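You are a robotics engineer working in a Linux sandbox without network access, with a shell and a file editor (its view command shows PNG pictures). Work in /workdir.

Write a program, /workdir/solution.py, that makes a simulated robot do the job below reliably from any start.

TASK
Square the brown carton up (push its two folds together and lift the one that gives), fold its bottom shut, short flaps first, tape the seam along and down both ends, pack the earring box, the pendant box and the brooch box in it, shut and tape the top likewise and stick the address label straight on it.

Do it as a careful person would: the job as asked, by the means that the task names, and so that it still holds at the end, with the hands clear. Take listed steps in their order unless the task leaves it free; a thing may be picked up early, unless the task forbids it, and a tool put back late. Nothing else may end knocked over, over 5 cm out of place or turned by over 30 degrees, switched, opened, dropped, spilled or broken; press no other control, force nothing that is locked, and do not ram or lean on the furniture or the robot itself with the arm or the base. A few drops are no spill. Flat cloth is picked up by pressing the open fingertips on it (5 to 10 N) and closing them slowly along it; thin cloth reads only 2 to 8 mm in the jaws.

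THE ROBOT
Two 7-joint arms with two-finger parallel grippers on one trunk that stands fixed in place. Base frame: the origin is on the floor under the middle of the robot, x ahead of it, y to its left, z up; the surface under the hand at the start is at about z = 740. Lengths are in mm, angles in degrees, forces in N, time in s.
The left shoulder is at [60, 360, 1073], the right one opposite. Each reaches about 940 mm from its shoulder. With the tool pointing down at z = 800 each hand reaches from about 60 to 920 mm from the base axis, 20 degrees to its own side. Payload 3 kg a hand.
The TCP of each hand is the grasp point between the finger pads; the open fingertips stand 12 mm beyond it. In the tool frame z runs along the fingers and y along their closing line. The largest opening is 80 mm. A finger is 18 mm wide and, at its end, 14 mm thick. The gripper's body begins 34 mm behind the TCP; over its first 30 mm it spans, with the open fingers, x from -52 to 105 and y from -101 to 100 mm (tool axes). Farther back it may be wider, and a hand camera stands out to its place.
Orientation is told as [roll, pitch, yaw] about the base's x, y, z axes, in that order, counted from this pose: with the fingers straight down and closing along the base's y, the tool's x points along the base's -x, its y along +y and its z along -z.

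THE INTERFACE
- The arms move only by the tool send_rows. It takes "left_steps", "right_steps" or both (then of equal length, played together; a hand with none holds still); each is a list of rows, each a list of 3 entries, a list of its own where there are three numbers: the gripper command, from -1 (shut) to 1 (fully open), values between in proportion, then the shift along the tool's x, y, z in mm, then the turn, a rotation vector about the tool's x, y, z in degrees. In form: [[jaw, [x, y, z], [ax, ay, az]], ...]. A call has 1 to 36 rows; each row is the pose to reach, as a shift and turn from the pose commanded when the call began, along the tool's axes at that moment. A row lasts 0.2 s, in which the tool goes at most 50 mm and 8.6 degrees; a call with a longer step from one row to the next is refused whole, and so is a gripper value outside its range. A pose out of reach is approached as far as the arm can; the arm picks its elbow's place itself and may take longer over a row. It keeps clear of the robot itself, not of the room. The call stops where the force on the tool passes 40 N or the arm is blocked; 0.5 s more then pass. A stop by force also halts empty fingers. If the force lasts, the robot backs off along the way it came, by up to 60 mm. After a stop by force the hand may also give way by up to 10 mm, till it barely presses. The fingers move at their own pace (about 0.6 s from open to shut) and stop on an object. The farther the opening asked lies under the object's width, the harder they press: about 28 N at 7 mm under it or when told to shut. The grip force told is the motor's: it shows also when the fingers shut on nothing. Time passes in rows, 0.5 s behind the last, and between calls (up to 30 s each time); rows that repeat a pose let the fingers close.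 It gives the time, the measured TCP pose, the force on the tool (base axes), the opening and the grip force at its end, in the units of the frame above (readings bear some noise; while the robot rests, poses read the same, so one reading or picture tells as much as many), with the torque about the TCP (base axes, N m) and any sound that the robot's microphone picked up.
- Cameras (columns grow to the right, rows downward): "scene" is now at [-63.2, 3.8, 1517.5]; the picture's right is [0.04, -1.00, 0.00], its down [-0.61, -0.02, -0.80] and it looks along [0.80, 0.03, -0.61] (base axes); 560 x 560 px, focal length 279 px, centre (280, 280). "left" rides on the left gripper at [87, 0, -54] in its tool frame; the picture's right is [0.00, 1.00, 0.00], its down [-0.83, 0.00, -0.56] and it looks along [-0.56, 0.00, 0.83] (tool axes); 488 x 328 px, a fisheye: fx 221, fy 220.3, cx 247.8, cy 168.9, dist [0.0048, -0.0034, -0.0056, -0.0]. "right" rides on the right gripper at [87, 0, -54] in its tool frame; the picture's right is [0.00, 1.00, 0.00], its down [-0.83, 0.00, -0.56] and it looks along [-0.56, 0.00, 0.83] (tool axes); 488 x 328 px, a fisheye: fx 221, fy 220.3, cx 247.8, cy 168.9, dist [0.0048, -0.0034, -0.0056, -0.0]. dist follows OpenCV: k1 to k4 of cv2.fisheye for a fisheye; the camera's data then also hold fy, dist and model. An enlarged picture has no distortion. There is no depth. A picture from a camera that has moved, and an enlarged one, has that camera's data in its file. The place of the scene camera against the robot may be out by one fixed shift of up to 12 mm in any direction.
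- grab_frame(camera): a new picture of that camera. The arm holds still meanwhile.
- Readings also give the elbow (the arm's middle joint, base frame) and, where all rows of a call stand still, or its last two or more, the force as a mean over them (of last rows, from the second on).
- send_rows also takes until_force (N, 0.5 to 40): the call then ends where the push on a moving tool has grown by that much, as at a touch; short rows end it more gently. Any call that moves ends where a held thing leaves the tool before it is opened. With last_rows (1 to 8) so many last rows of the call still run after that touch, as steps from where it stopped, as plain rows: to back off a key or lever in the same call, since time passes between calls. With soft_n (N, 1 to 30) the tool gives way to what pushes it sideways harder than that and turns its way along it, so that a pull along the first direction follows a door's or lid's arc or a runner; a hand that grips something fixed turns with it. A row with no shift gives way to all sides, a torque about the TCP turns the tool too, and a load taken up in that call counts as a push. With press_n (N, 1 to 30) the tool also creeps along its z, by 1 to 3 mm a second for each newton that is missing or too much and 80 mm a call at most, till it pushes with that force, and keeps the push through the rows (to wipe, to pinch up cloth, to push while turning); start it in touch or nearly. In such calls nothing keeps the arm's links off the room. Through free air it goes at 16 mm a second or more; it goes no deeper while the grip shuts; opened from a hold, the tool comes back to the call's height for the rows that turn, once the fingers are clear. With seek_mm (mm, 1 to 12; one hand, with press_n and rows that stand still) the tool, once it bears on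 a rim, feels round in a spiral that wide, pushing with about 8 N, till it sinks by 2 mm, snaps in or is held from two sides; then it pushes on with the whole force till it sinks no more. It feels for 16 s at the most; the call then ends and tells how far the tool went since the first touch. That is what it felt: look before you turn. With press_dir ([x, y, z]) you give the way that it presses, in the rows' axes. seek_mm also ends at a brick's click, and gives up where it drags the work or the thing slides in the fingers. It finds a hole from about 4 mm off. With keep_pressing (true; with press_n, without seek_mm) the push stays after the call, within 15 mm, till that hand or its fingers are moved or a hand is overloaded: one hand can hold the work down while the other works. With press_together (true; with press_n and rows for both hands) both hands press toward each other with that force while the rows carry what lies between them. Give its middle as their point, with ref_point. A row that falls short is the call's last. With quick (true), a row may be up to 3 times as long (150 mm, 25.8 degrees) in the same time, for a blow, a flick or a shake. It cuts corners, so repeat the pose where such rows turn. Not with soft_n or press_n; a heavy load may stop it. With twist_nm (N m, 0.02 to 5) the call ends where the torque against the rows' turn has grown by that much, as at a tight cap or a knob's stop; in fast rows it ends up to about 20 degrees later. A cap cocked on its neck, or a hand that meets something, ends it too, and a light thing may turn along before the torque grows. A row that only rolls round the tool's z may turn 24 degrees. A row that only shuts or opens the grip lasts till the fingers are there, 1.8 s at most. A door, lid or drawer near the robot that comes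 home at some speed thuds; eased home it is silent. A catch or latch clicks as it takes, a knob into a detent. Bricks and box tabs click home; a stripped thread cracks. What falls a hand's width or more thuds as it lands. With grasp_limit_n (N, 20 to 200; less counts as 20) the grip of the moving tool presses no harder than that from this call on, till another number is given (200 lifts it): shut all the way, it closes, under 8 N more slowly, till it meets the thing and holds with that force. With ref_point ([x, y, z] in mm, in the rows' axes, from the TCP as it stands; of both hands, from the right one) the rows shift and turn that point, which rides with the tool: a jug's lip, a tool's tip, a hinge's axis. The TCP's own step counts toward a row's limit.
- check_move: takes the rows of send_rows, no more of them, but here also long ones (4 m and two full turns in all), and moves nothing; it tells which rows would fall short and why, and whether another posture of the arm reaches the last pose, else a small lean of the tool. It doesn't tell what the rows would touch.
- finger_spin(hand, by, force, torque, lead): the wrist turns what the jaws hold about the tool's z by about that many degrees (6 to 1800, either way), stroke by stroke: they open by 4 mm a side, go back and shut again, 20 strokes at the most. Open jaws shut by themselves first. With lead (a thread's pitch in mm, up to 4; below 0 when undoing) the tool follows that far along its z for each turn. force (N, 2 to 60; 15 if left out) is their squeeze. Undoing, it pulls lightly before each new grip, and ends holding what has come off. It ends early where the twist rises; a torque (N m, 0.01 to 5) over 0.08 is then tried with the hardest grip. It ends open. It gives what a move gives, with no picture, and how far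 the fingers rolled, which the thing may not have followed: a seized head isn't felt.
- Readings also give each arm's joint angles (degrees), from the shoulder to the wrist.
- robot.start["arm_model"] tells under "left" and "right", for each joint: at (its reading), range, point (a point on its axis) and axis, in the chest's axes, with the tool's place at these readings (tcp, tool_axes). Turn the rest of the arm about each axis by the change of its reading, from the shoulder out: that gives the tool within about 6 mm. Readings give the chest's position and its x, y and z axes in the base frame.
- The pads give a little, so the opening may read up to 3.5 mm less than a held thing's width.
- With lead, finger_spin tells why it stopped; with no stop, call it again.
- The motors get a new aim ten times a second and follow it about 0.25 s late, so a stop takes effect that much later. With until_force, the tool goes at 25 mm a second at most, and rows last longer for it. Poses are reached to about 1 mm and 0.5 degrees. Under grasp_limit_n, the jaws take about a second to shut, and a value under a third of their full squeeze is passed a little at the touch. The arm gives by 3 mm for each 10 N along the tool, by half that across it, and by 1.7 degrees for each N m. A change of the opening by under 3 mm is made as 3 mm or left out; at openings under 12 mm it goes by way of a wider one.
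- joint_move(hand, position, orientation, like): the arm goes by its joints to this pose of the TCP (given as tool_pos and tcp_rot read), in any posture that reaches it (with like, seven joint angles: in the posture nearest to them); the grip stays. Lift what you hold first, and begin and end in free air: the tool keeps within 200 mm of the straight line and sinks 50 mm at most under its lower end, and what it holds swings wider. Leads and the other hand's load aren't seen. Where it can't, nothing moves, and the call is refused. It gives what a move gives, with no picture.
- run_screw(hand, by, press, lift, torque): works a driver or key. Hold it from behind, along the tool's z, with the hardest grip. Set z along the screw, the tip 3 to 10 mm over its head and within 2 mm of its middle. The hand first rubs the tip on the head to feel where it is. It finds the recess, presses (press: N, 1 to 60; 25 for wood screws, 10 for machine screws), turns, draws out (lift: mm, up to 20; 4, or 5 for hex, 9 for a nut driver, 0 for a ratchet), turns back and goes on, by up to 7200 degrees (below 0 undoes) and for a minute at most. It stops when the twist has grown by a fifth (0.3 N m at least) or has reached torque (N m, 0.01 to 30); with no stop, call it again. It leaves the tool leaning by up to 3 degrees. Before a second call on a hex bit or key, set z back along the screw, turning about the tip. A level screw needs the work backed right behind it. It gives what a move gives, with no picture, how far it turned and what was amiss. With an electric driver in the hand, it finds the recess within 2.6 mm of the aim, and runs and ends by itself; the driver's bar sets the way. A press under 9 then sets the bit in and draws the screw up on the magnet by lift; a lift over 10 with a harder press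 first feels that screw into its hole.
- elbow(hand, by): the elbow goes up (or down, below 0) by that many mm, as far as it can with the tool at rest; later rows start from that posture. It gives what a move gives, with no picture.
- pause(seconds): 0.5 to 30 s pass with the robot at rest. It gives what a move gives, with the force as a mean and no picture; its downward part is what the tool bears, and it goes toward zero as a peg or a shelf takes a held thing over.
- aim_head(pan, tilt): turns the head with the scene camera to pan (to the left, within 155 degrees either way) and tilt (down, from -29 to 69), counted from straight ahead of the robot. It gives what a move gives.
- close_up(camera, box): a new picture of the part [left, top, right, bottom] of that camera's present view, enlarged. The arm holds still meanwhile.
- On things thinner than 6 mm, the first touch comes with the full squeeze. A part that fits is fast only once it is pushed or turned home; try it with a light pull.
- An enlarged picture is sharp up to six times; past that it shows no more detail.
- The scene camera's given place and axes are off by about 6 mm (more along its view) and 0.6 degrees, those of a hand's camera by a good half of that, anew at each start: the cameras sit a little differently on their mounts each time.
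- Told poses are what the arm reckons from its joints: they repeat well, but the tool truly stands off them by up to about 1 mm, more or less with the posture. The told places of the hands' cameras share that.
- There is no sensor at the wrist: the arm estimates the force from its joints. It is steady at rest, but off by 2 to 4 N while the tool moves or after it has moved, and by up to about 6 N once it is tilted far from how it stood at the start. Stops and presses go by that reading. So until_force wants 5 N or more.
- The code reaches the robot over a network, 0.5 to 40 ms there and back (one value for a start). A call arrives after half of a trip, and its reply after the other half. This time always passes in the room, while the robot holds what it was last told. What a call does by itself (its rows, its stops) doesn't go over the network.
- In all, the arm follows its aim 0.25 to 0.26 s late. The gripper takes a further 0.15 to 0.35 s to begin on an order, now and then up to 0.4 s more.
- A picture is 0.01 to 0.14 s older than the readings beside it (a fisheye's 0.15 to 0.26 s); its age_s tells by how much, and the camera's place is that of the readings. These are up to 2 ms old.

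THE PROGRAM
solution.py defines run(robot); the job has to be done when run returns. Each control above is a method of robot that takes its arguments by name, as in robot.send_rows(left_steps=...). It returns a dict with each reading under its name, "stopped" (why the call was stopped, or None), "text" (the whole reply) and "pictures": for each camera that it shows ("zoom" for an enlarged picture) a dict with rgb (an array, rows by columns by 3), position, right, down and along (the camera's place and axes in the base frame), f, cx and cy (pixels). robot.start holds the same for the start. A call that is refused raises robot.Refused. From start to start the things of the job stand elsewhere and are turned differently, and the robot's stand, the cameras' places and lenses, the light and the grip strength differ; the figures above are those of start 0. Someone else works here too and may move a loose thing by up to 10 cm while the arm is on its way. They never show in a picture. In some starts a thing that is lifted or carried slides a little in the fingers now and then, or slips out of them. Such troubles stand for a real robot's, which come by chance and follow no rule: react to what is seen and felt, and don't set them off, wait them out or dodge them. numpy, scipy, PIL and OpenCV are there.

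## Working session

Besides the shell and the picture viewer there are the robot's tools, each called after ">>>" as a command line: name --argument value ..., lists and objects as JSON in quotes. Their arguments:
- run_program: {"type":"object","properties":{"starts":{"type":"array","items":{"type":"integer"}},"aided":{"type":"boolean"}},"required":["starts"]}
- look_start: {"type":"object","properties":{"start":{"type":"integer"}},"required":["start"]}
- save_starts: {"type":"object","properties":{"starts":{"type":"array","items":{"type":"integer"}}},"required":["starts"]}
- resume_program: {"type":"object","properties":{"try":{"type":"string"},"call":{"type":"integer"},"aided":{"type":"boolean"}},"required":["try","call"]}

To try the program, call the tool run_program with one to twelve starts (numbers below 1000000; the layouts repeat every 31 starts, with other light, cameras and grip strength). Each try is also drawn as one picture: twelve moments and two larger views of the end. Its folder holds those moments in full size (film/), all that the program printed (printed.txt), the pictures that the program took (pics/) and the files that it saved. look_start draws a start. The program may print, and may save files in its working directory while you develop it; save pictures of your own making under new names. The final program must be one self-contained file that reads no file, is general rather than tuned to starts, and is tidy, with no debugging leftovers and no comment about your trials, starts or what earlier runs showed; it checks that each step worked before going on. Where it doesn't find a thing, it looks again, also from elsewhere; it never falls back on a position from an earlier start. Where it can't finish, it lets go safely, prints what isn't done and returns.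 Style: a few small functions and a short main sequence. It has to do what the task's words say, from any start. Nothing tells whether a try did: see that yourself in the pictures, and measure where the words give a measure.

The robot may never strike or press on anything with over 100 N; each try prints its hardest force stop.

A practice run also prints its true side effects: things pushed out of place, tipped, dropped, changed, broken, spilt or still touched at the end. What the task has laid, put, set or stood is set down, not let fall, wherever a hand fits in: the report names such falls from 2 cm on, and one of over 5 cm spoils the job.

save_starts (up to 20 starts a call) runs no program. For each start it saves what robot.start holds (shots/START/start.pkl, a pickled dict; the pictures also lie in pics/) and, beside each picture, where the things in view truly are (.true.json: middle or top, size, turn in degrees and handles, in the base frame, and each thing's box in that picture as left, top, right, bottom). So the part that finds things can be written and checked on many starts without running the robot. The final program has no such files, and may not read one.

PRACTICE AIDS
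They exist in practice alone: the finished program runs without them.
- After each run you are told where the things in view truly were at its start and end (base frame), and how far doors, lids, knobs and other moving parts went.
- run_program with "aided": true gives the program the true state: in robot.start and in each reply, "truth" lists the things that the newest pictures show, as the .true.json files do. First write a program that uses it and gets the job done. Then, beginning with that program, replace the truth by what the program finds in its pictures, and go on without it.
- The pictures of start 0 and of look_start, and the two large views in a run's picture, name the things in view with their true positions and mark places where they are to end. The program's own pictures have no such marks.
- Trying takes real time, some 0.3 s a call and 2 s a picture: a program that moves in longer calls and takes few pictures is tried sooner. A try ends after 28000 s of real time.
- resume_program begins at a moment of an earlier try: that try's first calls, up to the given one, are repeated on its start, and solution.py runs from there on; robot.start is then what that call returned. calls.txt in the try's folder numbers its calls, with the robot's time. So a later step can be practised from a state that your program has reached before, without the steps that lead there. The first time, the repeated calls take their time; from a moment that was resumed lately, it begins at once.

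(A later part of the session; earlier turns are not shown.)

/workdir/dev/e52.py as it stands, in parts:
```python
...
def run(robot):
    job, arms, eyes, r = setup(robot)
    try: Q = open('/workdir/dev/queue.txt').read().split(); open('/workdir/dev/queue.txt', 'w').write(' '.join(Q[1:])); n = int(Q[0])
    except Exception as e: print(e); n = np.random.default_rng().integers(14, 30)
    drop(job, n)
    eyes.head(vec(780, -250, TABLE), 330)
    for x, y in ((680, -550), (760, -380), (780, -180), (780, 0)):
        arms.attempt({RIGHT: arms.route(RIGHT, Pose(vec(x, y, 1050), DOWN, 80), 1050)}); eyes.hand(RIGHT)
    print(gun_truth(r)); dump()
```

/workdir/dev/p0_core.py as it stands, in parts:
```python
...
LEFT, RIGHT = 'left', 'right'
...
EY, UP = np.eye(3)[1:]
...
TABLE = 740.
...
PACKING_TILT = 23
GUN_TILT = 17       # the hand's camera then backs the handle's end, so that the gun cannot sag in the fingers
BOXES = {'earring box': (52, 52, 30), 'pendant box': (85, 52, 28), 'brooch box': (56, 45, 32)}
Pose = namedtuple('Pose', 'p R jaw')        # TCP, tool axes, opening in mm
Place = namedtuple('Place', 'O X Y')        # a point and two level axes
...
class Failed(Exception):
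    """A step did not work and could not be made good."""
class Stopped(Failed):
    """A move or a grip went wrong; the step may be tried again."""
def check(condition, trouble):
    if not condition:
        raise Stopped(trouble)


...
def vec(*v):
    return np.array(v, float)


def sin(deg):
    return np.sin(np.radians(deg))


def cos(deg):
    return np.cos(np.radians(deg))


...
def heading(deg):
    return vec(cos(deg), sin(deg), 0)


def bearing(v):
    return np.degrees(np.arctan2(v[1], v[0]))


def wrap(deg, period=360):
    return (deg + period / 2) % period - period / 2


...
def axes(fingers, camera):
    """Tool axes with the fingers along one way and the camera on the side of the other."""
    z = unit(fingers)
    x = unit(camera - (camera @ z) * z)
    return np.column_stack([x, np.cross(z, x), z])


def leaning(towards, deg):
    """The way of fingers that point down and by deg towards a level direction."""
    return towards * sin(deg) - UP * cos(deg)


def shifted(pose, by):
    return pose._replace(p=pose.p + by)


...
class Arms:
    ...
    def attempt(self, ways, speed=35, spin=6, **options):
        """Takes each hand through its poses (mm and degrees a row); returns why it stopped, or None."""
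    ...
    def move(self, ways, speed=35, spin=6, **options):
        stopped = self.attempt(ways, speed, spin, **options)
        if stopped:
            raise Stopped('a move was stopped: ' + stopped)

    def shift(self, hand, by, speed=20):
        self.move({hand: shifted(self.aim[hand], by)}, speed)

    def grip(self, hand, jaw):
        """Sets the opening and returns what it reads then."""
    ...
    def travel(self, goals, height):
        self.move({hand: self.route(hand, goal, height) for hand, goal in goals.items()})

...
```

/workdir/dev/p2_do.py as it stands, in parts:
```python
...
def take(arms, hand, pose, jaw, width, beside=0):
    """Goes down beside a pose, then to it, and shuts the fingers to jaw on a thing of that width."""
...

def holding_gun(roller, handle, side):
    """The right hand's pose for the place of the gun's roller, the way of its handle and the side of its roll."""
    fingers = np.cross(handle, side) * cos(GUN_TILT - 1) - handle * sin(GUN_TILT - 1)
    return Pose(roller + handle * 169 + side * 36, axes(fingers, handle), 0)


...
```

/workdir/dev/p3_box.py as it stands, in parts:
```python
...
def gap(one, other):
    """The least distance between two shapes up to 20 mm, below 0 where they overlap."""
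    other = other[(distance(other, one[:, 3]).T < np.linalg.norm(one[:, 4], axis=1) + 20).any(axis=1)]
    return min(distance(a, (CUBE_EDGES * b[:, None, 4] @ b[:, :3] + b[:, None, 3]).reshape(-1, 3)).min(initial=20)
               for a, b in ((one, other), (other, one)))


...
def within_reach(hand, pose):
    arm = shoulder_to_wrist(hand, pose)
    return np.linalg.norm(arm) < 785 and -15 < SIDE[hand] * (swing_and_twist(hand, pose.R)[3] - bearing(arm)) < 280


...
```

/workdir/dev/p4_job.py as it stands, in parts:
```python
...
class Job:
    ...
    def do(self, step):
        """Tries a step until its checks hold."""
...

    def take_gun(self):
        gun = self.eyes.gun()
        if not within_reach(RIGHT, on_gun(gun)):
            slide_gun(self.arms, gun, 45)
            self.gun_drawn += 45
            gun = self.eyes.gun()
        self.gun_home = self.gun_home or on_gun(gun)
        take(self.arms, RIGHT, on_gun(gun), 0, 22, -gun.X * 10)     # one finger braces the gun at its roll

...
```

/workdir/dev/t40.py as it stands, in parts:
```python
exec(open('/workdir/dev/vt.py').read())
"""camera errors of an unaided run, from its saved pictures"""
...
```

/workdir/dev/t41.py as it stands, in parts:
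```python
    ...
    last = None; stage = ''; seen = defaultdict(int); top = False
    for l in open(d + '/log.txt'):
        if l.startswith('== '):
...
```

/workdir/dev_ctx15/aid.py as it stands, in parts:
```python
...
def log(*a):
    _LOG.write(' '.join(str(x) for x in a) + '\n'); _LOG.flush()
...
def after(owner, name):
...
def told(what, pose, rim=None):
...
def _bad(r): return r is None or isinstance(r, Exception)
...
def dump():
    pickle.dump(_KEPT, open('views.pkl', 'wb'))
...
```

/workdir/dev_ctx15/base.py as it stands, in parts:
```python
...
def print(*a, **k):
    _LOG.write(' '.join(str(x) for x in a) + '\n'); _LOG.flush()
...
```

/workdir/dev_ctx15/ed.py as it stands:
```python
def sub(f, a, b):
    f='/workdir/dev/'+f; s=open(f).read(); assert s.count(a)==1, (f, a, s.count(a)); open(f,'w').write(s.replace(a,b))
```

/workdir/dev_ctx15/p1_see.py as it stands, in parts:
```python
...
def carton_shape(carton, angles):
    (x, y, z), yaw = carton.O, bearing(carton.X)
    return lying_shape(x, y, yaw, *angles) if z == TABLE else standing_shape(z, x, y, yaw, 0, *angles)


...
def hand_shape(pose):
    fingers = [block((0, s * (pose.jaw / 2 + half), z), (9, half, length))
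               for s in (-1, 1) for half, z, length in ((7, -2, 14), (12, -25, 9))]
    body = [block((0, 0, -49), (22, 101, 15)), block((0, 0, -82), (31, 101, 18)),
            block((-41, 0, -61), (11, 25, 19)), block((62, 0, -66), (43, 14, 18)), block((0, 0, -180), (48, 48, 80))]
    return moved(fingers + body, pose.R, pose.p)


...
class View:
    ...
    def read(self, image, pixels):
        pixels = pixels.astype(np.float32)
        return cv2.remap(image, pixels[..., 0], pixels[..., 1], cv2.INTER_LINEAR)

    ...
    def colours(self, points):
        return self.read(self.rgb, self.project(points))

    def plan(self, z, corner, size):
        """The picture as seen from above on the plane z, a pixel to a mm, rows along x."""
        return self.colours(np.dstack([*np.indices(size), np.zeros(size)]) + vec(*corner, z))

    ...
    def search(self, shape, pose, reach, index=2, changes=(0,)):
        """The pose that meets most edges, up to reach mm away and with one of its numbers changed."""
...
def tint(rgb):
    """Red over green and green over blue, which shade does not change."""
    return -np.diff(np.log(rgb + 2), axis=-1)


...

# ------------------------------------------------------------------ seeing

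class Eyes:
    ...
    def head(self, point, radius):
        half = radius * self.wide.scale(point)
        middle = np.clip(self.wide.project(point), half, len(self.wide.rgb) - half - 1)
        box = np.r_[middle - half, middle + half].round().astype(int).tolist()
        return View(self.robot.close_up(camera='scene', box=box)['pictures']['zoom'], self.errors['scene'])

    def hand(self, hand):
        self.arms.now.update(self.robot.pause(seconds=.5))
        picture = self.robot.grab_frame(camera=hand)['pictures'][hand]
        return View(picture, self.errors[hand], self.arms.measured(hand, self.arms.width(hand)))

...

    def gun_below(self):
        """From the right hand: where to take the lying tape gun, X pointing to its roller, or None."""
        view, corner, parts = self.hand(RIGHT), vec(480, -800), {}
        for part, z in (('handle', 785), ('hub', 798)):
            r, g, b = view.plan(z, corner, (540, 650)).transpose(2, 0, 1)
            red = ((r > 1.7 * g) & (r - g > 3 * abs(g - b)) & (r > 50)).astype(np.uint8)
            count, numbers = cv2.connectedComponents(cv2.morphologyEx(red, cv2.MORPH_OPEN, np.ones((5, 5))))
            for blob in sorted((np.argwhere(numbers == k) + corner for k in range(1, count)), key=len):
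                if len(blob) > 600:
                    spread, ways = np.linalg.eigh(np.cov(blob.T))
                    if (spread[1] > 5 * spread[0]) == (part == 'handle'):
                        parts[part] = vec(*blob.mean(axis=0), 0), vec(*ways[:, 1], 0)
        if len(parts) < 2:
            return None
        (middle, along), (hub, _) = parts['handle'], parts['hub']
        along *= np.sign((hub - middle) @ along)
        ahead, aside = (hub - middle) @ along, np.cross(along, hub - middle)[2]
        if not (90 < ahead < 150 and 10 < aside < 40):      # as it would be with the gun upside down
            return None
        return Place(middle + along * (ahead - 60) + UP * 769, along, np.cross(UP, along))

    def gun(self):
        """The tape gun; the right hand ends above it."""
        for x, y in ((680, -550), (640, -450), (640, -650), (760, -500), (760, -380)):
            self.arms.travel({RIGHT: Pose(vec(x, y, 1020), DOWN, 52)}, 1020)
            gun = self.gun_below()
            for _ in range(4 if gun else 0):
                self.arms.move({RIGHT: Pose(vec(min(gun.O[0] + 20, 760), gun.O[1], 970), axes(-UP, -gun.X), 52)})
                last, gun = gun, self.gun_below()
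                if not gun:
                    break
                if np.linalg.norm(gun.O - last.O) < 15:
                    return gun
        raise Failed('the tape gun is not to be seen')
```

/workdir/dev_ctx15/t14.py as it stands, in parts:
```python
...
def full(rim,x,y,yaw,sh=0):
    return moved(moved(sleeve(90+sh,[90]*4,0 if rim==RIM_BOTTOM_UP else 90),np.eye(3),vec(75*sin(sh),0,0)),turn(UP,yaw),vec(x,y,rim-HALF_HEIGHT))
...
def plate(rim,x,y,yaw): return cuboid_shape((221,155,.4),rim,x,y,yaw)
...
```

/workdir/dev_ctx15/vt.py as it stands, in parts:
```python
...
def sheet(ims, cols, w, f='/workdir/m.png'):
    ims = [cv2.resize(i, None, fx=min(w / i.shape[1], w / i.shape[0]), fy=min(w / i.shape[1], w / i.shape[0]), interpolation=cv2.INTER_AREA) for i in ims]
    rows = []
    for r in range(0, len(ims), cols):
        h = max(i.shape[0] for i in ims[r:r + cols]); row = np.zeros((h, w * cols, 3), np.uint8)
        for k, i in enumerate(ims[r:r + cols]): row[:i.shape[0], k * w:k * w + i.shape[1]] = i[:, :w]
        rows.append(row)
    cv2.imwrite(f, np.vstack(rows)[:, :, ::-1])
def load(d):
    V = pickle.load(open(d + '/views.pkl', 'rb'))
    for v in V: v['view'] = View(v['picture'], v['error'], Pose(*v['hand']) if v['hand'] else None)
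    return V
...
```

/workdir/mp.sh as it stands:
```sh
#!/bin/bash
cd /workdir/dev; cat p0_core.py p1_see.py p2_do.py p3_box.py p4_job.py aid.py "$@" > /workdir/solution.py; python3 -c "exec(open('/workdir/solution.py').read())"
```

View /workdir/m.png

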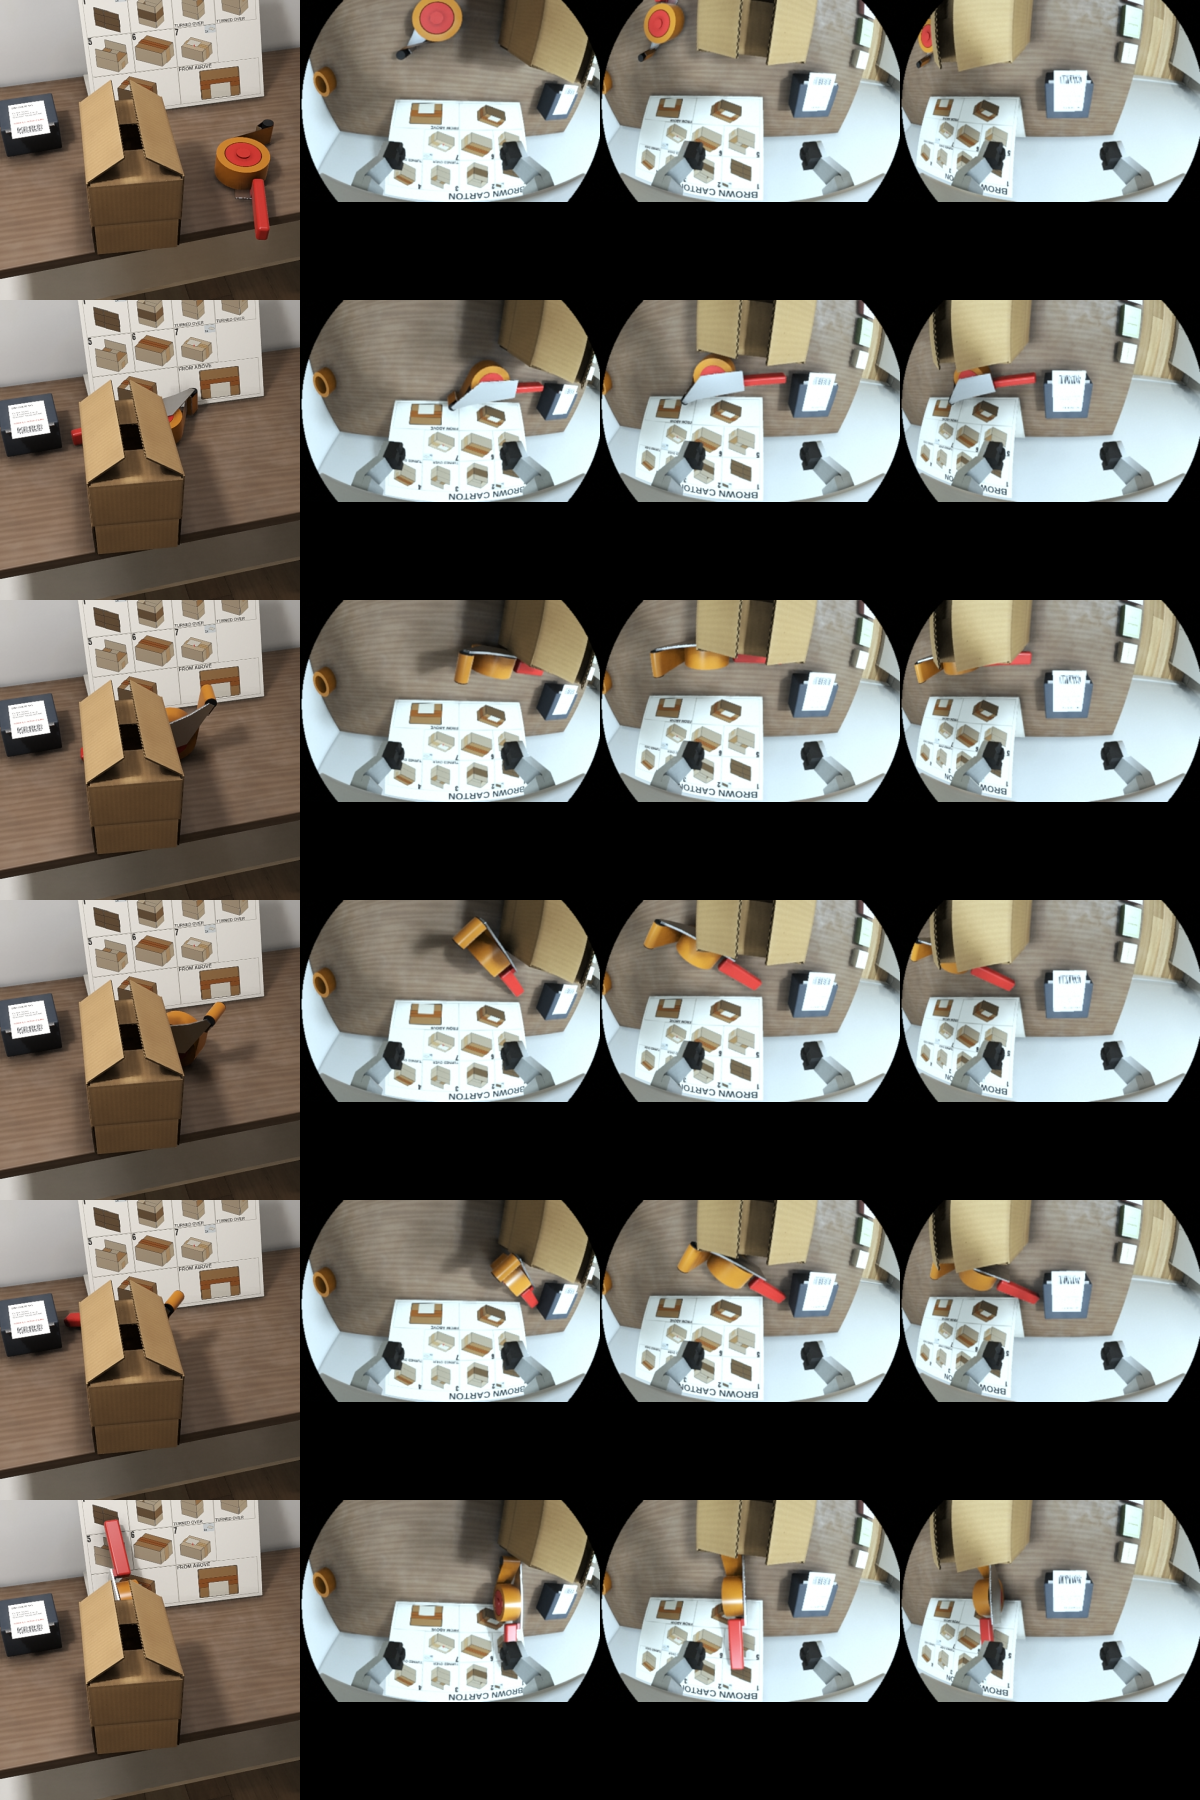

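```bash
cd /workdir && mkdir -p dev_ctx16 && cp dev/p?_*.py dev_ctx16/ && python3 - <<'E'
exec(open('/workdir/dev/ed.py').read())
s = open('/workdir/dev/p1_see.py').read()
a = s.index('    def gun_below(self):'); b = s.index('    def gun(self):')
s = s[:a] + '''    def gun_below(self):
        """From the right hand: where to take the tape gun if it lies on its plate, X pointing to its roller."""
        parts = gun_parts(self.hand(RIGHT))
        if len(parts) < 2:
            return None
        (handle, along), (hub, _) = parts['handle'], parts['hub']
        middle, hub = handle.mean(axis=0), hub.mean(axis=0)
        along *= np.sign((hub - middle) @ along)
        ahead, aside = (hub - middle) @ along, np.cross(along, hub - middle)[2]
        if not (90 < ahead < 150 and 10 < aside < 40):      # as it would be with the gun upside down
            return None
        return Place(middle + along * (ahead - 60) + UP * GUN_AXIS, along, np.cross(UP, along))

''' + s[b:].rstrip('\n') + '''

    def fallen_gun(self):
        """The tape gun however it lies, by its handle and the end at which the roll is; the hand ends above it."""
        for x, y, camera in ((780, -330, -90), (680, -550, 180), (590, -380, 180), (780, -180, -90)):
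            for _ in range(3):
                self.arms.travel({RIGHT: Pose(vec(min(x, 780), y, 1030), axes(-UP, heading(camera)), 80)}, 1030)
                view = self.hand(RIGHT)
                handle, along = gun_parts(view).get('handle', (None, None))
                if handle is None:
                    break
                middle, about = handle.mean(axis=0), np.dstack([*np.mgrid[-50:51, -50:51], np.full((101, 101), 790)])
                along = max(along, -along, key=lambda way: np.quantile(
                    tint(view.colours(about + middle + way * 120)).sum(axis=2), .85))
                camera = wrap(bearing(along) + 135, 180) - 135
                x, y, _ = middle + along * 80 + heading(camera) * 55
            else:
                end = np.quantile((handle - middle) @ along, .01)
                return Place(middle + along * (end + 126) + UP * GUN_AXIS, along, np.cross(UP, along))
        raise Failed('the tape gun is not to be seen')
'''
s = s.replace('''# ------------------------------------------------------------------ seeing
''', '''def gun_parts(view):
    """The tape gun's red handle and red hub, as far as they show: the level points of each, and its long axis."""
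    corner, parts = vec(440, -800), {}
    for part, z in (('handle', 785), ('hub', 798)):
        r, g, b = view.plan(z, corner, (580, 850)).transpose(2, 0, 1)
        red = ((r > 1.7 * g) & (r - g > 3 * abs(g - b)) & (r > 50)).astype(np.uint8)
        count, numbers = cv2.connectedComponents(cv2.morphologyEx(red, cv2.MORPH_OPEN, np.ones((5, 5))))
        for blob in sorted((np.argwhere(numbers == k) + corner for k in range(1, count)), key=len):
            if len(blob) > 600:
                spread, ways = np.linalg.eigh(np.cov(blob.T))
                if (spread[1] > 5 * spread[0]) == (part == 'handle'):
                    parts[part] = np.c_[blob, np.zeros(len(blob))], vec(*ways[:, 1], 0)
    return parts


# ------------------------------------------------------------------ seeing
''')
open('/workdir/dev/p1_see.py', 'w').write(s)
sub('p0_core.py', "GUN_TILT = 17 ", "GUN_AXIS = 769.     # height of the lying tape gun's handle\nGUN_TILT = 17 ")
sub('p2_do.py', '''def holding_gun(''', '''def draw_gun_out(arms, gun, carton, to):
    """Presses on the handle of the fallen gun, keeping clear of the carton's shape, and slides it."""
    spot = gun.O - gun.X * 55 + UP * 15
    pose = max((Pose(spot, axes(leaning(heading(camera), -lean), heading(camera)), 0)
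                for lean in (0, 10, 20) for camera in (-5, -90)), key=lambda pose: gap(hand_shape(pose), carton))
    arms.travel({RIGHT: shifted(pose, UP * 85)}, 1030)
    check(arms.attempt({RIGHT: pose}, 5, until_force=8), 'the fingers miss the handle')
    by = vec(*(to - spot[:2]), 0)
    arms.move({RIGHT: [shifted(arms.aim[RIGHT], by * k) for k in ((0, .7, 0), 1)]}, 14,
              press_n=12, press_dir=(-pose.R[2]).tolist())
    arms.shift(RIGHT, UP * 100)


def topple_gun(arms, gun):
    """Sweeps across the roll, above a gun that lies flat; one that stands on its rim falls onto its plate."""
    R = axes(-UP, heading(wrap(bearing(gun.X) + 135, 180) - 135))
    start = Pose(vec(*(gun.O + gun.X * 60 + gun.Y * 65)[:2], TABLE + 92), R, 0)
    arms.travel({RIGHT: start}, 1000)
    arms.shift(RIGHT, -gun.Y * 105, 7)


def turn_gun_over(arms, gun, x, y):
    """Lets the gun hang by the end of its handle and lays it down on its other face, with the roller at x, y."""
    def swung(roller, way, rise, lean, side, reach=276):
        return Pose(roller + UP * (260 * sin(rise)) - way * (reach * cos(rise)),
                    axes(leaning(way, lean), way * side), 0)
    roller, goal, ahead = gun.O + gun.X * 165, vec(x, y, GUN_AXIS), heading(-15)
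    side = 1 if within_reach(RIGHT, swung(roller, gun.X, 0, 0, 1)) else -1
    pinch = swung(roller, gun.X, 0, 0, side)._replace(jaw=50)
    arms.travel({RIGHT: shifted(pinch, UP * 60)}, 1000)
    take(arms, RIGHT, pinch, 0, 22)
    arms.source.pop(RIGHT)
    arms.move({RIGHT: [swung(roller, gun.X, rise, 0, side, 300) for rise in range(10, 61, 10)]}, 15)
    hanging = [shifted(swung(goal, ahead, 80, lean, -side), UP * 35) for lean in (0, 45)]
    arms.move({RIGHT: [shifted(arms.aim[RIGHT], UP * 65), *hanging]}, 15, 4)
    arms.move({RIGHT: [swung(goal, ahead, rise, 10 + rise / 2, -side, 290) for rise in range(70, -1, -10)]}, 12)
    arms.grip(RIGHT, pinch.jaw)
    arms.shift(RIGHT, UP * 70)


def holding_gun(''')
sub('p4_job.py', '''    def take_gun(self):
        gun = self.eyes.gun()
''', '''    def right_gun(self):
        """Gets the gun clear of the carton and onto its plate."""
        gun, (x, y, _) = self.eyes.fallen_gun(), self.carton.O
        if (gun.O - gun.X * 127)[1] > y - 130 or gun.O[1] > y - 190:
            draw_gun_out(self.arms, gun, carton_shape(self.carton, self.angles), vec(min(gun.O[0], 760), y - 220))
            gun = self.eyes.fallen_gun()
        for act in (topple_gun, partial(turn_gun_over, x=850, y=y - 350)):
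            if not self.eyes.gun_below():
                act(self.arms, gun)
                gun = self.eyes.fallen_gun()
        check(self.eyes.gun_below(), 'the tape gun does not lie on its plate')

    def take_gun(self):
        if self.gun_home:       # it may have slipped out of the fingers
            self.right_gun()
        gun = self.eyes.gun()
''')
s = open('/workdir/dev/e52.py').read()
s = s[:s.index('    eyes.head(vec(780, -250')] + '''    try: job.do(job.tape); print('taped')
    except Failed as e: print(e)
    finally: dump()
after(Eyes, 'fallen_gun')(lambda r, *a: told('red tape gun', r if _bad(r) else np.r_[r.O[:2], bearing(r.X)]))
'''
open('/workdir/dev/e52.py', 'w').write(s)
E
cat > dev/t42.py <<'E'
exec(open('/workdir/dev/vt.py').read())
import re
for d in sys.argv[1:]:
    for l in open(d + '/log.txt'):
        l = re.sub(r'lF\[.*?\]w\d+(g\d+)? |(ear|pen|add):\S+ ?|\b[BFLR][btw]=-?\d+ ?|bro:\d+,\d+,\S+ ?|\(the readings.*|; the commanded.*', '', l.rstrip())
        if not re.search(r'park:|travel|fallen_gun:|tape_near_end|hold_long|standing|  gun:| gun:', l) or 'STOP' in l: print(l[:150])
V = load(sys.argv[-1]); sheet([v['picture']['rgb'] for v in V if v['camera'] == 'right'][:20], 5, 240)
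E
echo 17 22 20 24 > dev/queue.txt; ./mp.sh e52.py
```

```text
(no output)
```

>>> resume_program --try "094_start233" --call 340 --aided true

```text
start 233: the program ran to its end; ended at 902 s after 220 calls; force stops 6, the hardest at 44 N; side effects: carton back bottom is still touched; picture: runs/106_start233/film.png
truly, at the start (base frame, mm): earring box middle [702.0, 27.0, 755.0], turned -179.0 degrees; brown carton inside top [628.0, -308.0, 818.0], turned -87.0 degrees; pendant box middle [624.0, -46.0, 754.0], turned 7.0 degrees; brooch box middle [757.0, -133.0, 756.0], turned -164.0 degrees; address label middle [858.0, -4.0, 815.0], turned -89.0 degrees; brown carton front bottom flap middle [583.0, -311.0, 742.0], turned to 0.0 degrees (shut 90.0, open 0.0); brown carton left bottom flap middle [585.0, -276.0, 748.0], turned to 0.0 degrees (shut 90.0, open 0.0); brown carton back bottom flap middle [592.0, -461.0, 751.0], turned to 0.0 degrees (shut 90.0, open 0.0); brown carton left wall middle [670.0, -271.0, 748.0], turned to 2.0 degrees (shut 90.0, open 0.0); brown carton back wall middle [681.0, -455.0, 751.0], turned to 178.0 degrees (shut 90.0, open 0.0); brown carton left top flap middle [755.0, -266.0, 748.0], turned to 0.0 degrees (shut 90.0, open 0.0); brown carton front top flap middle [761.0, -301.0, 742.0], turned to 0.0 degrees (shut 90.0, open 0.0); brown carton back top flap middle [770.0, -450.0, 751.0], turned to 0.0 degrees (shut 90.0, open 0.0)
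truly, at the end (base frame, mm): brown carton middle [672.0, -192.0, 866.0], turned 113.0 degrees; earring box middle [586.0, 161.0, 755.0], turned -180.0 degrees; brown carton inside top [601.0, -222.0, 911.0], turned 113.0 degrees; pendant box middle [667.0, 160.0, 754.0], turned -90.0 degrees; brooch box middle [756.0, 161.0, 756.0], turned 180.0 degrees; address label middle [858.0, -4.0, 815.0], turned -89.0 degrees; brown carton left wall middle [643.0, -322.0, 866.0], turned to 87.4 degrees (shut 90.0, open 0.0); brown carton left bottom flap middle [629.0, -286.0, 914.0], turned to 88.8 degrees (shut 90.0, open 0.0); brown carton left top flap middle [643.0, -322.0, 782.0], turned to 0.0 degrees (shut 90.0, open 0.0); brown carton back bottom flap middle [562.0, -231.0, 923.0], turned to 81.0 degrees (shut 90.0, open 0.0); brown carton front bottom flap middle [644.0, -204.0, 940.0], turned to 52.8 degrees (shut 90.0, open 0.0); brown carton back wall middle [527.0, -246.0, 866.0], turned to 92.6 degrees (shut 90.0, open 0.0); brown carton back top flap middle [528.0, -245.0, 778.0], turned to 1.2 degrees (shut 90.0, open 0.0); brown carton right bottom flap middle [570.0, -152.0, 914.0], turned to 89.5 degrees (shut 90.0, open 0.0); brown carton right wall middle [556.0, -116.0, 866.0], turned to 87.4 degrees (shut 90.0, open 0.0); brown carton right top flap middle [556.0, -116.0, 782.0], turned to -0.0 degrees (shut 90.0, open 0.0)
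truly, parts that move: brown carton front bottom flap turns from 90 (shut) to 0 (open) degrees: 0 at the start, 0 to 90.3 on the way, 52.8 at the end; brown carton left bottom flap turns from 90 (shut) to 0 (open) degrees: 0 at the start, 0 to 90.1 on the way, 88.8 at the end; brown carton back bottom flap turns from 90 (shut) to 0 (open) degrees: 0 at the start, 0 to 90.3 on the way, 81 at the end; brown carton left wall turns from 90 (shut) to 0 (open) degrees: 2 at the start, 2 to 89.5 on the way, 87.4 at the end; brown carton back wall turns from 90 (shut) to 0 (open) degrees: 178 at the start, 90.5 to 178 on the way, 92.6 at the end; brown carton left top flap turns from 90 (shut) to 0 (open) degrees: 0 at the start, 0 to 0 on the way, 0 at the end; brown carton front top flap turns from 90 (shut) to 0 (open) degrees: 0 at the start, 0 to 2 on the way, 1.8 at the end; brown carton back top flap turns from 90 (shut) to 0 (open) degrees: 0 at the start, -0.2 to 2.3 on the way, 1.2 at the end
DROP 17 [ 784.5 -702.1  768.5] None
a move was stopped: stopped in row 10 (right hand): the force on the tool passed its limit at 40 N (the readings are from after the stop); the commanded pose is now the measured one
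```

```bash
cd /workdir && python3 dev/t42.py runs/106_* | head -70
```

```text
#1 drop:8 rF[0 4 5]w30g0 bro:638,-96,866/174/90 red:799,-288,772/-90/177
TROUBLE None rF[0 4 5]w30 bro:638,-96,866/174/90 red:799,-288,772/-90/177
#3 grip:5 rF[0 5 5]w42 bro:638,-96,866/174/90 
#4 let_go:6 rF[0 5 3]w42 bro:638,-96,866/174/90 
#5 grip:5 rF[0 6 4]w42 bro:639,-96,866/174/90 
#6 let_go:6 rF[0 5 3]w42 bro:639,-95,866/174/90 
== #10 tape t=561 06:35:48
   taped False
   see #20 r red tape gun [ 835 -254  -85]  err [12.3 13.9 -0.5]
#21 draw_gun_out:5 rF[0 1 0]w0 bro:639,-95,866/174/90 red:823,-268,767/-85/176
#22 draw_gun_out:6 rF[-1 2 1]w0 bro:638,-96,867/175/90 red:823,-268,767/-85/176   STOP stopped in row 17 (right hand): the force on the tool changed b
#23 draw_gun_out:8 rF[4 2 14]w0 bro:649,-214,866/130/90 red:756,-459,767/-84/176
#24 draw_gun_out:10 rF[1 1 0]w0 bro:650,-216,866/129/90 red:754,-460,767/-83/176
   see #33 r red tape gun [ 752 -288   96]  err [ -2.  172.3  -1.2]
   see #35 red tape gun NONE  None
#36 topple_gun:4 rF[0 1 6]w0 bro:653,-212,866/129/89   STOP stopped in row 9 (right hand): the force on the tool passed its limit at 44 N 
TROUBLE a move was stopped: stopped in row 9 (right hand): the force on the tool passed its limit at 44 N 
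#38 grip:5 rF[2 1 2]w12 bro:646,-215,866/129/90 
#39 let_go:6 rF[1 1 1]w12 bro:646,-215,866/129/90 
#40 grip:5 rF[1 1 1]w12 bro:646,-215,866/129/90 
#41 let_go:6 rF[1 1 1]w12 bro:646,-215,866/129/90 
   taped False
   see #54 r red tape gun [ 753 -288   96]  err [ -1.4 172.3  -1.4]
#55 draw_gun_out:5 rF[0 2 2]w0 bro:646,-215,866/129/90 red:754,-460,767/-83/176
#56 draw_gun_out:6 rF[-2 0 2]w0 bro:646,-215,866/129/90 red:754,-460,767/-83/176   STOP stopped in row 17 (right hand): the force on the tool changed 
#57 draw_gun_out:8 rF[0 5 11]w0 bro:646,-215,866/129/90 red:750,-597,767/-83/176
#58 draw_gun_out:10 rF[-2 1 1]w0 bro:646,-215,866/129/90 red:750,-597,767/-83/176
   see #70 r red tape gun [ 747 -426   97]  err [ -3.3 171.1  -0.2]
   see #72 red tape gun NONE  None
#73 topple_gun:4 rF[1 -1 6]w0 bro:658,-205,866/127/90   STOP stopped in row 10 (right hand): the force on the tool passed its limit at 43 N 
TROUBLE a move was stopped: stopped in row 10 (right hand): the force on the tool passed its limit at 43 N 
#75 grip:5 rF[-1 0 5]w12 bro:658,-205,866/127/90 
#76 let_go:6 rF[0 1 1]w12 bro:657,-204,866/127/90 
#77 grip:5 rF[0 2 2]w12 bro:657,-204,866/127/90 
#78 let_go:6 rF[0 2 2]w12 bro:657,-204,866/127/90 
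   taped False
   see #95 r red tape gun [ 747 -426   97]  err [ -2.8 171.2  -0.4]
#96 draw_gun_out:5 rF[-1 1 0]w0 bro:657,-204,866/127/90 red:750,-597,767/-83/176
#97 draw_gun_out:6 rF[0 1 1]w0 bro:657,-204,866/127/90 red:750,-597,767/-84/176   STOP stopped in row 17 (right hand): the force on the tool changed b
#98 draw_gun_out:8 rF[2 -1 8]w0 bro:657,-204,866/127/90 red:748,-586,767/-82/176
#99 draw_gun_out:10 rF[1 2 1]w0 bro:657,-204,866/127/90 red:748,-585,767/-82/176
   see #111 r red tape gun [ 742 -414   98]  err [ -6.3 171.4   0.1]
   see #113 red tape gun NONE  None
#114 topple_gun:4 rF[-1 1 4]w10 bro:669,-192,867/122/90   STOP stopped in row 10 (right hand): the force on the tool passed its limit at 40 N 
TROUBLE a move was stopped: stopped in row 10 (right hand): the force on the tool passed its limit at 40 N 
#116 grip:5 rF[0 2 4]w22 bro:669,-192,866/122/90 
#117 let_go:6 rF[1 1 0]w22 bro:669,-194,866/121/90 
#118 grip:5 rF[1 2 0]w22 bro:669,-194,866/121/90 
#119 let_go:6 rF[1 2 0]w22 bro:669,-194,866/121/90 
   taped False
   see #135 r red tape gun [ 742 -413   98]  err [ -5.9 172.    0. ]
#136 draw_gun_out:5 rF[-1 1 1]w0 bro:669,-194,866/121/90 red:748,-585,767/-82/176
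#137 draw_gun_out:6 rF[0 1 1]w0 bro:669,-194,866/121/90 red:749,-585,767/-82/176   STOP stopped in row 17 (right hand): the force on the tool changed 
#138 draw_gun_out:8 rF[2 -2 8]w0 bro:669,-194,866/121/90 red:744,-570,767/-82/176
#139 draw_gun_out:10 rF[0 1 2]w0 bro:669,-194,866/121/90 red:744,-569,767/-81/176
   see #148 r red tape gun [ 735 -397   99]  err [ -8.8 172.2  -0.2]
   see #150 red tape gun NONE  None
#151 topple_gun:4 rF[-2 1 5]w10 bro:677,-186,866/117/90   STOP stopped in row 10 (right hand): the force on the tool passed its limit at 40 N 
TROUBLE a move was stopped: stopped in row 10 (right hand): the force on the tool passed its limit at 40 N 
#153 grip:5 rF[-1 1 5]w22 bro:677,-186,866/117/90 
#154 let_go:6 rF[0 2 0]w22 bro:677,-188,866/116/90 
#155 grip:5 rF[0 2 0]w22 bro:677,-188,866/116/90 
#156 let_go:6 rF[0 2 0]w22 bro:677,-188,866/116/90 
   taped False
   see #169 r red tape gun [ 735 -397   99]  err [ -9.2 171.5  -0.1]
#170 draw_gun_out:5 rF[1 2 0]w0 bro:677,-188,866/116/90 red:744,-569,767/-81/176
#171 draw_gun_out:6 rF[0 1 1]w0 bro:677,-188,866/116/90 red:745,-569,767/-82/176   STOP stopped in row 17 (right hand): the force on the tool changed 
#172 draw_gun_out:8 rF[1 -1 7]w0 bro:677,-188,866/116/90 red:741,-557,767/-80/176
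#173 draw_gun_out:10 rF[-1 1 -1]w0 bro:677,-188,866/116/90 red:741,-556,767/-80/176
   see #182 r red tape gun [ 727 -383  100]  err [-14.1 172.5   0.3]
```

```bash
cd /workdir && python3 - <<'E'
exec(open('/workdir/dev/vt.py').read())
V = [v for v in load('runs/106_start233') if v['camera']=='right']
V = [V[i] for i in (0,2,4,5)] + [v for d in ('102','103','104') for v in load(f'runs/{d}_start233') if v['camera']=='right'][2::4]
S=[]
for v in V:
    rgb=v['picture']['rgb']; t=tint(cv2.GaussianBlur(rgb.astype(np.float32),(0,0),1)).sum(axis=2)
    S+= [rgb, cv2.applyColorMap(np.clip(t*128,0,255).astype(np.uint8), cv2.COLORMAP_JET)[:,:,::-1]]
sheet(S,4,300)
E
```

```text
(no output)
```

View /workdir/m.png

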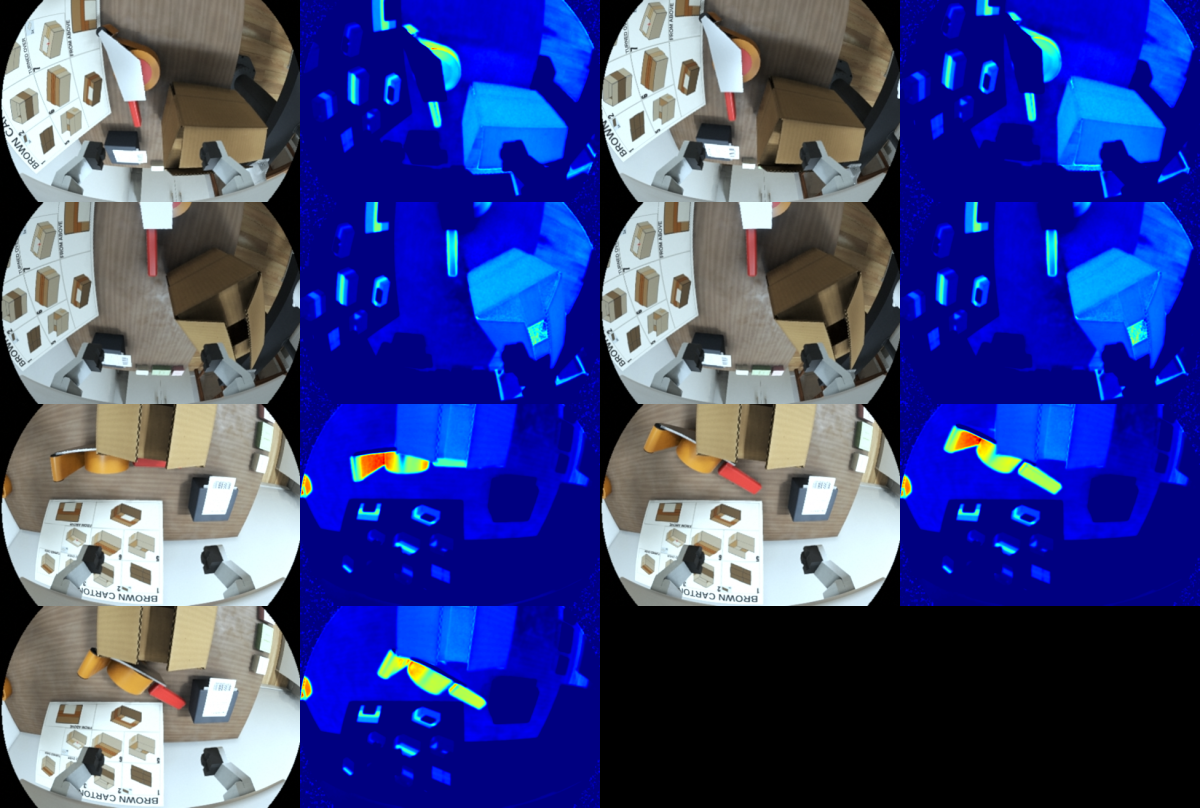

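```bash
cd /workdir && python3 - <<'E'
exec(open('/workdir/dev/ed.py').read())
s = open('/workdir/dev/p1_see.py').read()
a = s.index('    def fallen_gun(self):')
s = s[:a] + '''    def fallen_gun(self):
        """The tape gun however it lies, by its handle and the more colourful end of that; the hand ends above it."""
        for x, y, camera in ((780, -420, -90), (680, -550, 180), (590, -380, 180), (780, -220, -90)):
            for _ in range(2):
                self.arms.travel({RIGHT: Pose(vec(min(x, 780), y, 1030), axes(-UP, heading(camera)), 80)}, 1030)
                view = self.hand(RIGHT)
                handle, along = gun_parts(view).get('handle', (None, None))
                if handle is None:
                    break
                middle, camera = handle.mean(axis=0), wrap(bearing(along) + 135, 180) - 135
                x, y, _ = middle + heading(camera) * 110
            else:
                beyond = np.mgrid[75:170, -80:80].T
                along = max(along, -along, key=lambda way: np.ptp(np.quantile(tint(view.colours(
                    middle + UP * 790 + beyond @ [way, np.cross(UP, way)])).sum(axis=2), [.03, .97])))
                end = np.quantile((handle - middle) @ along, .01)
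                return Place(middle + along * (end + 126) + UP * GUN_AXIS, along, np.cross(UP, along))
        raise Failed('the tape gun is not to be seen')
'''
open('/workdir/dev/p1_see.py', 'w').write(s)
sub('p2_do.py', "for k in ((0, .7, 0), 1)]", "for k in (EY, 1)]")
sub('p2_do.py', '''    pose = max((Pose(spot, axes(leaning(heading(camera), -lean), heading(camera)), 0)
                for lean in (0, 10, 20) for camera in (-5, -90)), key=lambda pose: gap(hand_shape(pose), carton))
''', '''    poses = [Pose(spot, axes(leaning(heading(0), lean), heading(camera)), 0)
             for lean in (0, 10, -10, 20, -20) for camera in (-10, -90)]
    pose = max(poses, key=lambda pose: (within_reach(RIGHT, shifted(pose, UP * 85)), gap(hand_shape(pose), carton)))
''')
sub('p4_job.py', "vec(min(gun.O[0], 760), y - 220))", "vec(min(gun.O[0], 730), y - 230))")
E
echo 17 22 20 24 > dev/queue.txt; sed -i 's/    try: job.do(job.tape); print/    try: job.tape(); print/' dev/e52.py; ./mp.sh e52.py
```

```text
(no output)
```

>>> resume_program --try "094_start233" --call 340 --aided true

```text
start 233: the program ran to its end; ended at 596 s after 30 calls; force stops 2, the hardest at 40 N; side effects: carton back bottom is still touched; picture: runs/107_start233/film.png
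truly, at the start (base frame, mm): earring box middle [702.0, 27.0, 755.0], turned -179.0 degrees; brown carton inside top [628.0, -308.0, 818.0], turned -87.0 degrees; pendant box middle [624.0, -46.0, 754.0], turned 7.0 degrees; brooch box middle [757.0, -133.0, 756.0], turned -164.0 degrees; address label middle [858.0, -4.0, 815.0], turned -89.0 degrees; brown carton front bottom flap middle [583.0, -311.0, 742.0], turned to 0.0 degrees (shut 90.0, open 0.0); brown carton left bottom flap middle [585.0, -276.0, 748.0], turned to 0.0 degrees (shut 90.0, open 0.0); brown carton back bottom flap middle [592.0, -461.0, 751.0], turned to 0.0 degrees (shut 90.0, open 0.0); brown carton left wall middle [670.0, -271.0, 748.0], turned to 2.0 degrees (shut 90.0, open 0.0); brown carton back wall middle [681.0, -455.0, 751.0], turned to 178.0 degrees (shut 90.0, open 0.0); brown carton left top flap middle [755.0, -266.0, 748.0], turned to 0.0 degrees (shut 90.0, open 0.0); brown carton front top flap middle [761.0, -301.0, 742.0], turned to 0.0 degrees (shut 90.0, open 0.0); brown carton back top flap middle [770.0, -450.0, 751.0], turned to 0.0 degrees (shut 90.0, open 0.0)
truly, at the end (base frame, mm): brown carton middle [634.0, -86.0, 866.0], turned 179.0 degrees; earring box middle [586.0, 161.0, 755.0], turned -180.0 degrees; brown carton inside top [632.0, -162.0, 911.0], turned 179.0 degrees; pendant box middle [667.0, 160.0, 754.0], turned -90.0 degrees; brooch box middle [756.0, 161.0, 756.0], turned 180.0 degrees; address label middle [858.0, -4.0, 815.0], turned -89.0 degrees; brown carton back wall middle [624.0, -239.0, 866.0], turned to 92.6 degrees (shut 90.0, open 0.0); brown carton left wall middle [741.0, -165.0, 866.0], turned to 87.4 degrees (shut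 90.0, open 0.0); brown carton left bottom flap middle [703.0, -162.0, 914.0], turned to 89.3 degrees (shut 90.0, open 0.0); brown carton back bottom flap middle [625.0, -201.0, 920.0], turned to 86.1 degrees (shut 90.0, open 0.0); red tape gun middle [764.0, -337.0, 767.0], turned 49.0 degrees; brown carton back top flap middle [624.0, -239.0, 778.0], turned to -0.1 degrees (shut 90.0, open 0.0); brown carton left top flap middle [740.0, -165.0, 782.0], turned to 1.4 degrees (shut 90.0, open 0.0); brown carton front bottom flap middle [633.0, -116.0, 940.0], turned to 53.0 degrees (shut 90.0, open 0.0); brown carton right bottom flap middle [555.0, -162.0, 913.0], turned to 89.6 degrees (shut 90.0, open 0.0); brown carton front top flap middle [634.0, -87.0, 778.0], turned to 1.6 degrees (shut 90.0, open 0.0)
truly, parts that move: brown carton front bottom flap turns from 90 (shut) to 0 (open) degrees: 0 at the start, 0 to 90.3 on the way, 53 at the end; brown carton left bottom flap turns from 90 (shut) to 0 (open) degrees: 0 at the start, 0 to 90.3 on the way, 89.3 at the end; brown carton back bottom flap turns from 90 (shut) to 0 (open) degrees: 0 at the start, 0 to 90.3 on the way, 86.1 at the end; brown carton left wall turns from 90 (shut) to 0 (open) degrees: 2 at the start, 2 to 88.6 on the way, 87.4 at the end; brown carton back wall turns from 90 (shut) to 0 (open) degrees: 178 at the start, 91.4 to 178 on the way, 92.6 at the end; brown carton left top flap turns from 90 (shut) to 0 (open) degrees: 0 at the start, 0 to 1.4 on the way, 1.4 at the end; brown carton front top flap turns from 90 (shut) to 0 (open) degrees: 0 at the start, 0 to 1.6 on the way, 1.6 at the end; brown carton back top flap turns from 90 (shut) to 0 (open) degrees: 0 at the start, -0.1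 to 1.4 on the way, -0.1 at the end
DROP 17 [ 784.5 -702.1  768.5] ([730.0, -302.0, 767.0], 36.0, 176, [727.0, 808.0])
a move was stopped: stopped in row 14 (right hand): the force on the tool passed its limit at 40 N (the readings are from after the stop); the commanded pose is now the measured one
```

```bash
cd /workdir && python3 dev/t42.py runs/107_* | tail -n +7 | head -50
```

```text
   taped False
   see #16 r red tape gun [ 689 -311   37]  err [-41.1  -8.8   0.9]
#17 draw_gun_out:6 rF[0 2 1]w0 bro:636,-90,866/178/90 red:730,-302,767/36/176
#18 draw_gun_out:7 rF[0 1 2]w0 bro:635,-90,866/178/90 red:730,-302,767/36/176   STOP stopped in row 17 (right hand): the force on the tool changed by 
#19 draw_gun_out:9 rF[-5 2 12]w0 bro:635,-90,866/178/90 red:765,-338,767/49/176
#20 draw_gun_out:11 rF[0 1 1]w0 bro:635,-90,866/178/90 red:764,-337,767/49/176
   see #26 r red tape gun [ 726 -358   50]  err [-38.4 -20.6   1.1]
   see #28 red tape gun NONE  None
#29 topple_gun:4 rF[2 -1 5]w9 bro:634,-86,866/179/90 red:764,-337,767/49/176   STOP stopped in row 14 (right hand): the force on the tool passed its l
```

```bash
cd /workdir && python3 - <<'E'
exec(open('/workdir/dev/ed.py').read())
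s = open('/workdir/dev/p2_do.py').read()
a = s.index('def draw_gun_out('); b = s.index('def holding_gun(')
s = s[:a] + '''def freest(point, ways, carton):
    """Of shut right hands at a point, given by their lean and their camera's way, the one clearest of the carton."""
    poses = [Pose(point, axes(leaning(heading(0), lean), camera), 0) for lean, camera in ways]
    return max(poses, key=lambda pose: (within_reach(RIGHT, shifted(pose, UP * 85)), gap(hand_shape(pose), carton)))


def draw_gun_out(arms, gun, carton, by):
    """Presses on the handle of the fallen gun and slides it to the right, then nearer."""
    pose = freest(gun.O - gun.X * 55 + UP * 15, product((0, 10, -10, 20, -20), (heading(-10), -EY)), carton)
    arms.travel({RIGHT: shifted(pose, UP * 85)}, 1030)
    check(arms.attempt({RIGHT: pose}, 5, until_force=8), 'the fingers miss the handle')
    arms.move({RIGHT: [shifted(arms.aim[RIGHT], vec(x, -by, 0)) for x in (0, min(0, 730 - pose.p[0]))]}, 14,
              press_n=12, press_dir=(-pose.R[2]).tolist())
    arms.shift(RIGHT, UP * 100)


def topple_gun(arms, gun, carton):
    """Sweeps across the roll, above a gun that lies flat; one that stands on its rim falls onto its plate."""
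    beside = gun.O + gun.X * 60 + gun.Y * 65 + UP * 63
    arms.travel({RIGHT: freest(beside, product((0, 15), (gun.Y, gun.X, -gun.X)), carton)}, 1030)
    arms.shift(RIGHT, -gun.Y * 105, 7)


def turn_gun_over(arms, gun, carton):
    """Lets the gun hang by the end of its handle and lays it on its other face, to the right of the carton."""
    def swung(roller, way, rise, lean, side, reach):
        return Pose(roller + UP * (260 * sin(rise)) - way * (reach * cos(rise)),
                    axes(leaning(way, lean), way * side), 0)
    pinch = freest(gun.O - gun.X * 110, product([0], (gun.X, -gun.X)), carton)._replace(jaw=50)
    side, ahead = np.sign(pinch.R[:, 0] @ gun.X), heading(-15)
    goal = vec(*carton[:, 3, :2].mean(axis=0) + (215, -350), GUN_AXIS)
    arms.travel({RIGHT: shifted(pinch, UP * 60)}, 1030)
    take(arms, RIGHT, pinch, 0, 22)
    arms.move({RIGHT: [swung(gun.O + gun.X * 190, gun.X, rise, 0, side, 300) for rise in range(10, 61, 10)]}, 15)
    hanging = [shifted(swung(goal, ahead, 80, lean, -side, reach), UP * 35) for lean, reach in ((0, 900), (45, 290))]
    arms.move({RIGHT: [shifted(arms.aim[RIGHT], UP * 65), *hanging]}, 15, 4)
    arms.move({RIGHT: [swung(goal, ahead, rise, 10 + rise / 2, -side, 290) for rise in range(70, -1, -10)]}, 12)
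    arms.grip(RIGHT, pinch.jaw)
    arms.shift(RIGHT, UP * 70)


''' + s[b:]
open('/workdir/dev/p2_do.py', 'w').write(s)
s = open('/workdir/dev/p4_job.py').read()
a = s.index('    def right_gun('); b = s.index('    def take_gun(')
s = s[:a] + '''    def right_gun(self):
        """Gets the gun clear of the carton and onto its plate."""
        carton, remedies = carton_shape(self.carton, self.angles), [topple_gun, turn_gun_over]
        for _ in range(6):
            gun = self.eyes.fallen_gun()
            too_near = gun.O[1] + max(130 - 127 * gun.X[1], 190 + 100 * gun.X[1]) - self.carton.O[1]
            if too_near > 0:
                draw_gun_out(self.arms, gun, carton, too_near + 25)
            elif self.eyes.gun_below():
                return
            elif remedies:
                remedies.pop(0)(self.arms, gun, carton)
        raise Stopped('the tape gun does not lie on its plate')

''' + s[b:]
open('/workdir/dev/p4_job.py', 'w').write(s)
E
echo 17 22 20 24 > dev/queue.txt; ./mp.sh e52.py
```

```text
(no output)
```

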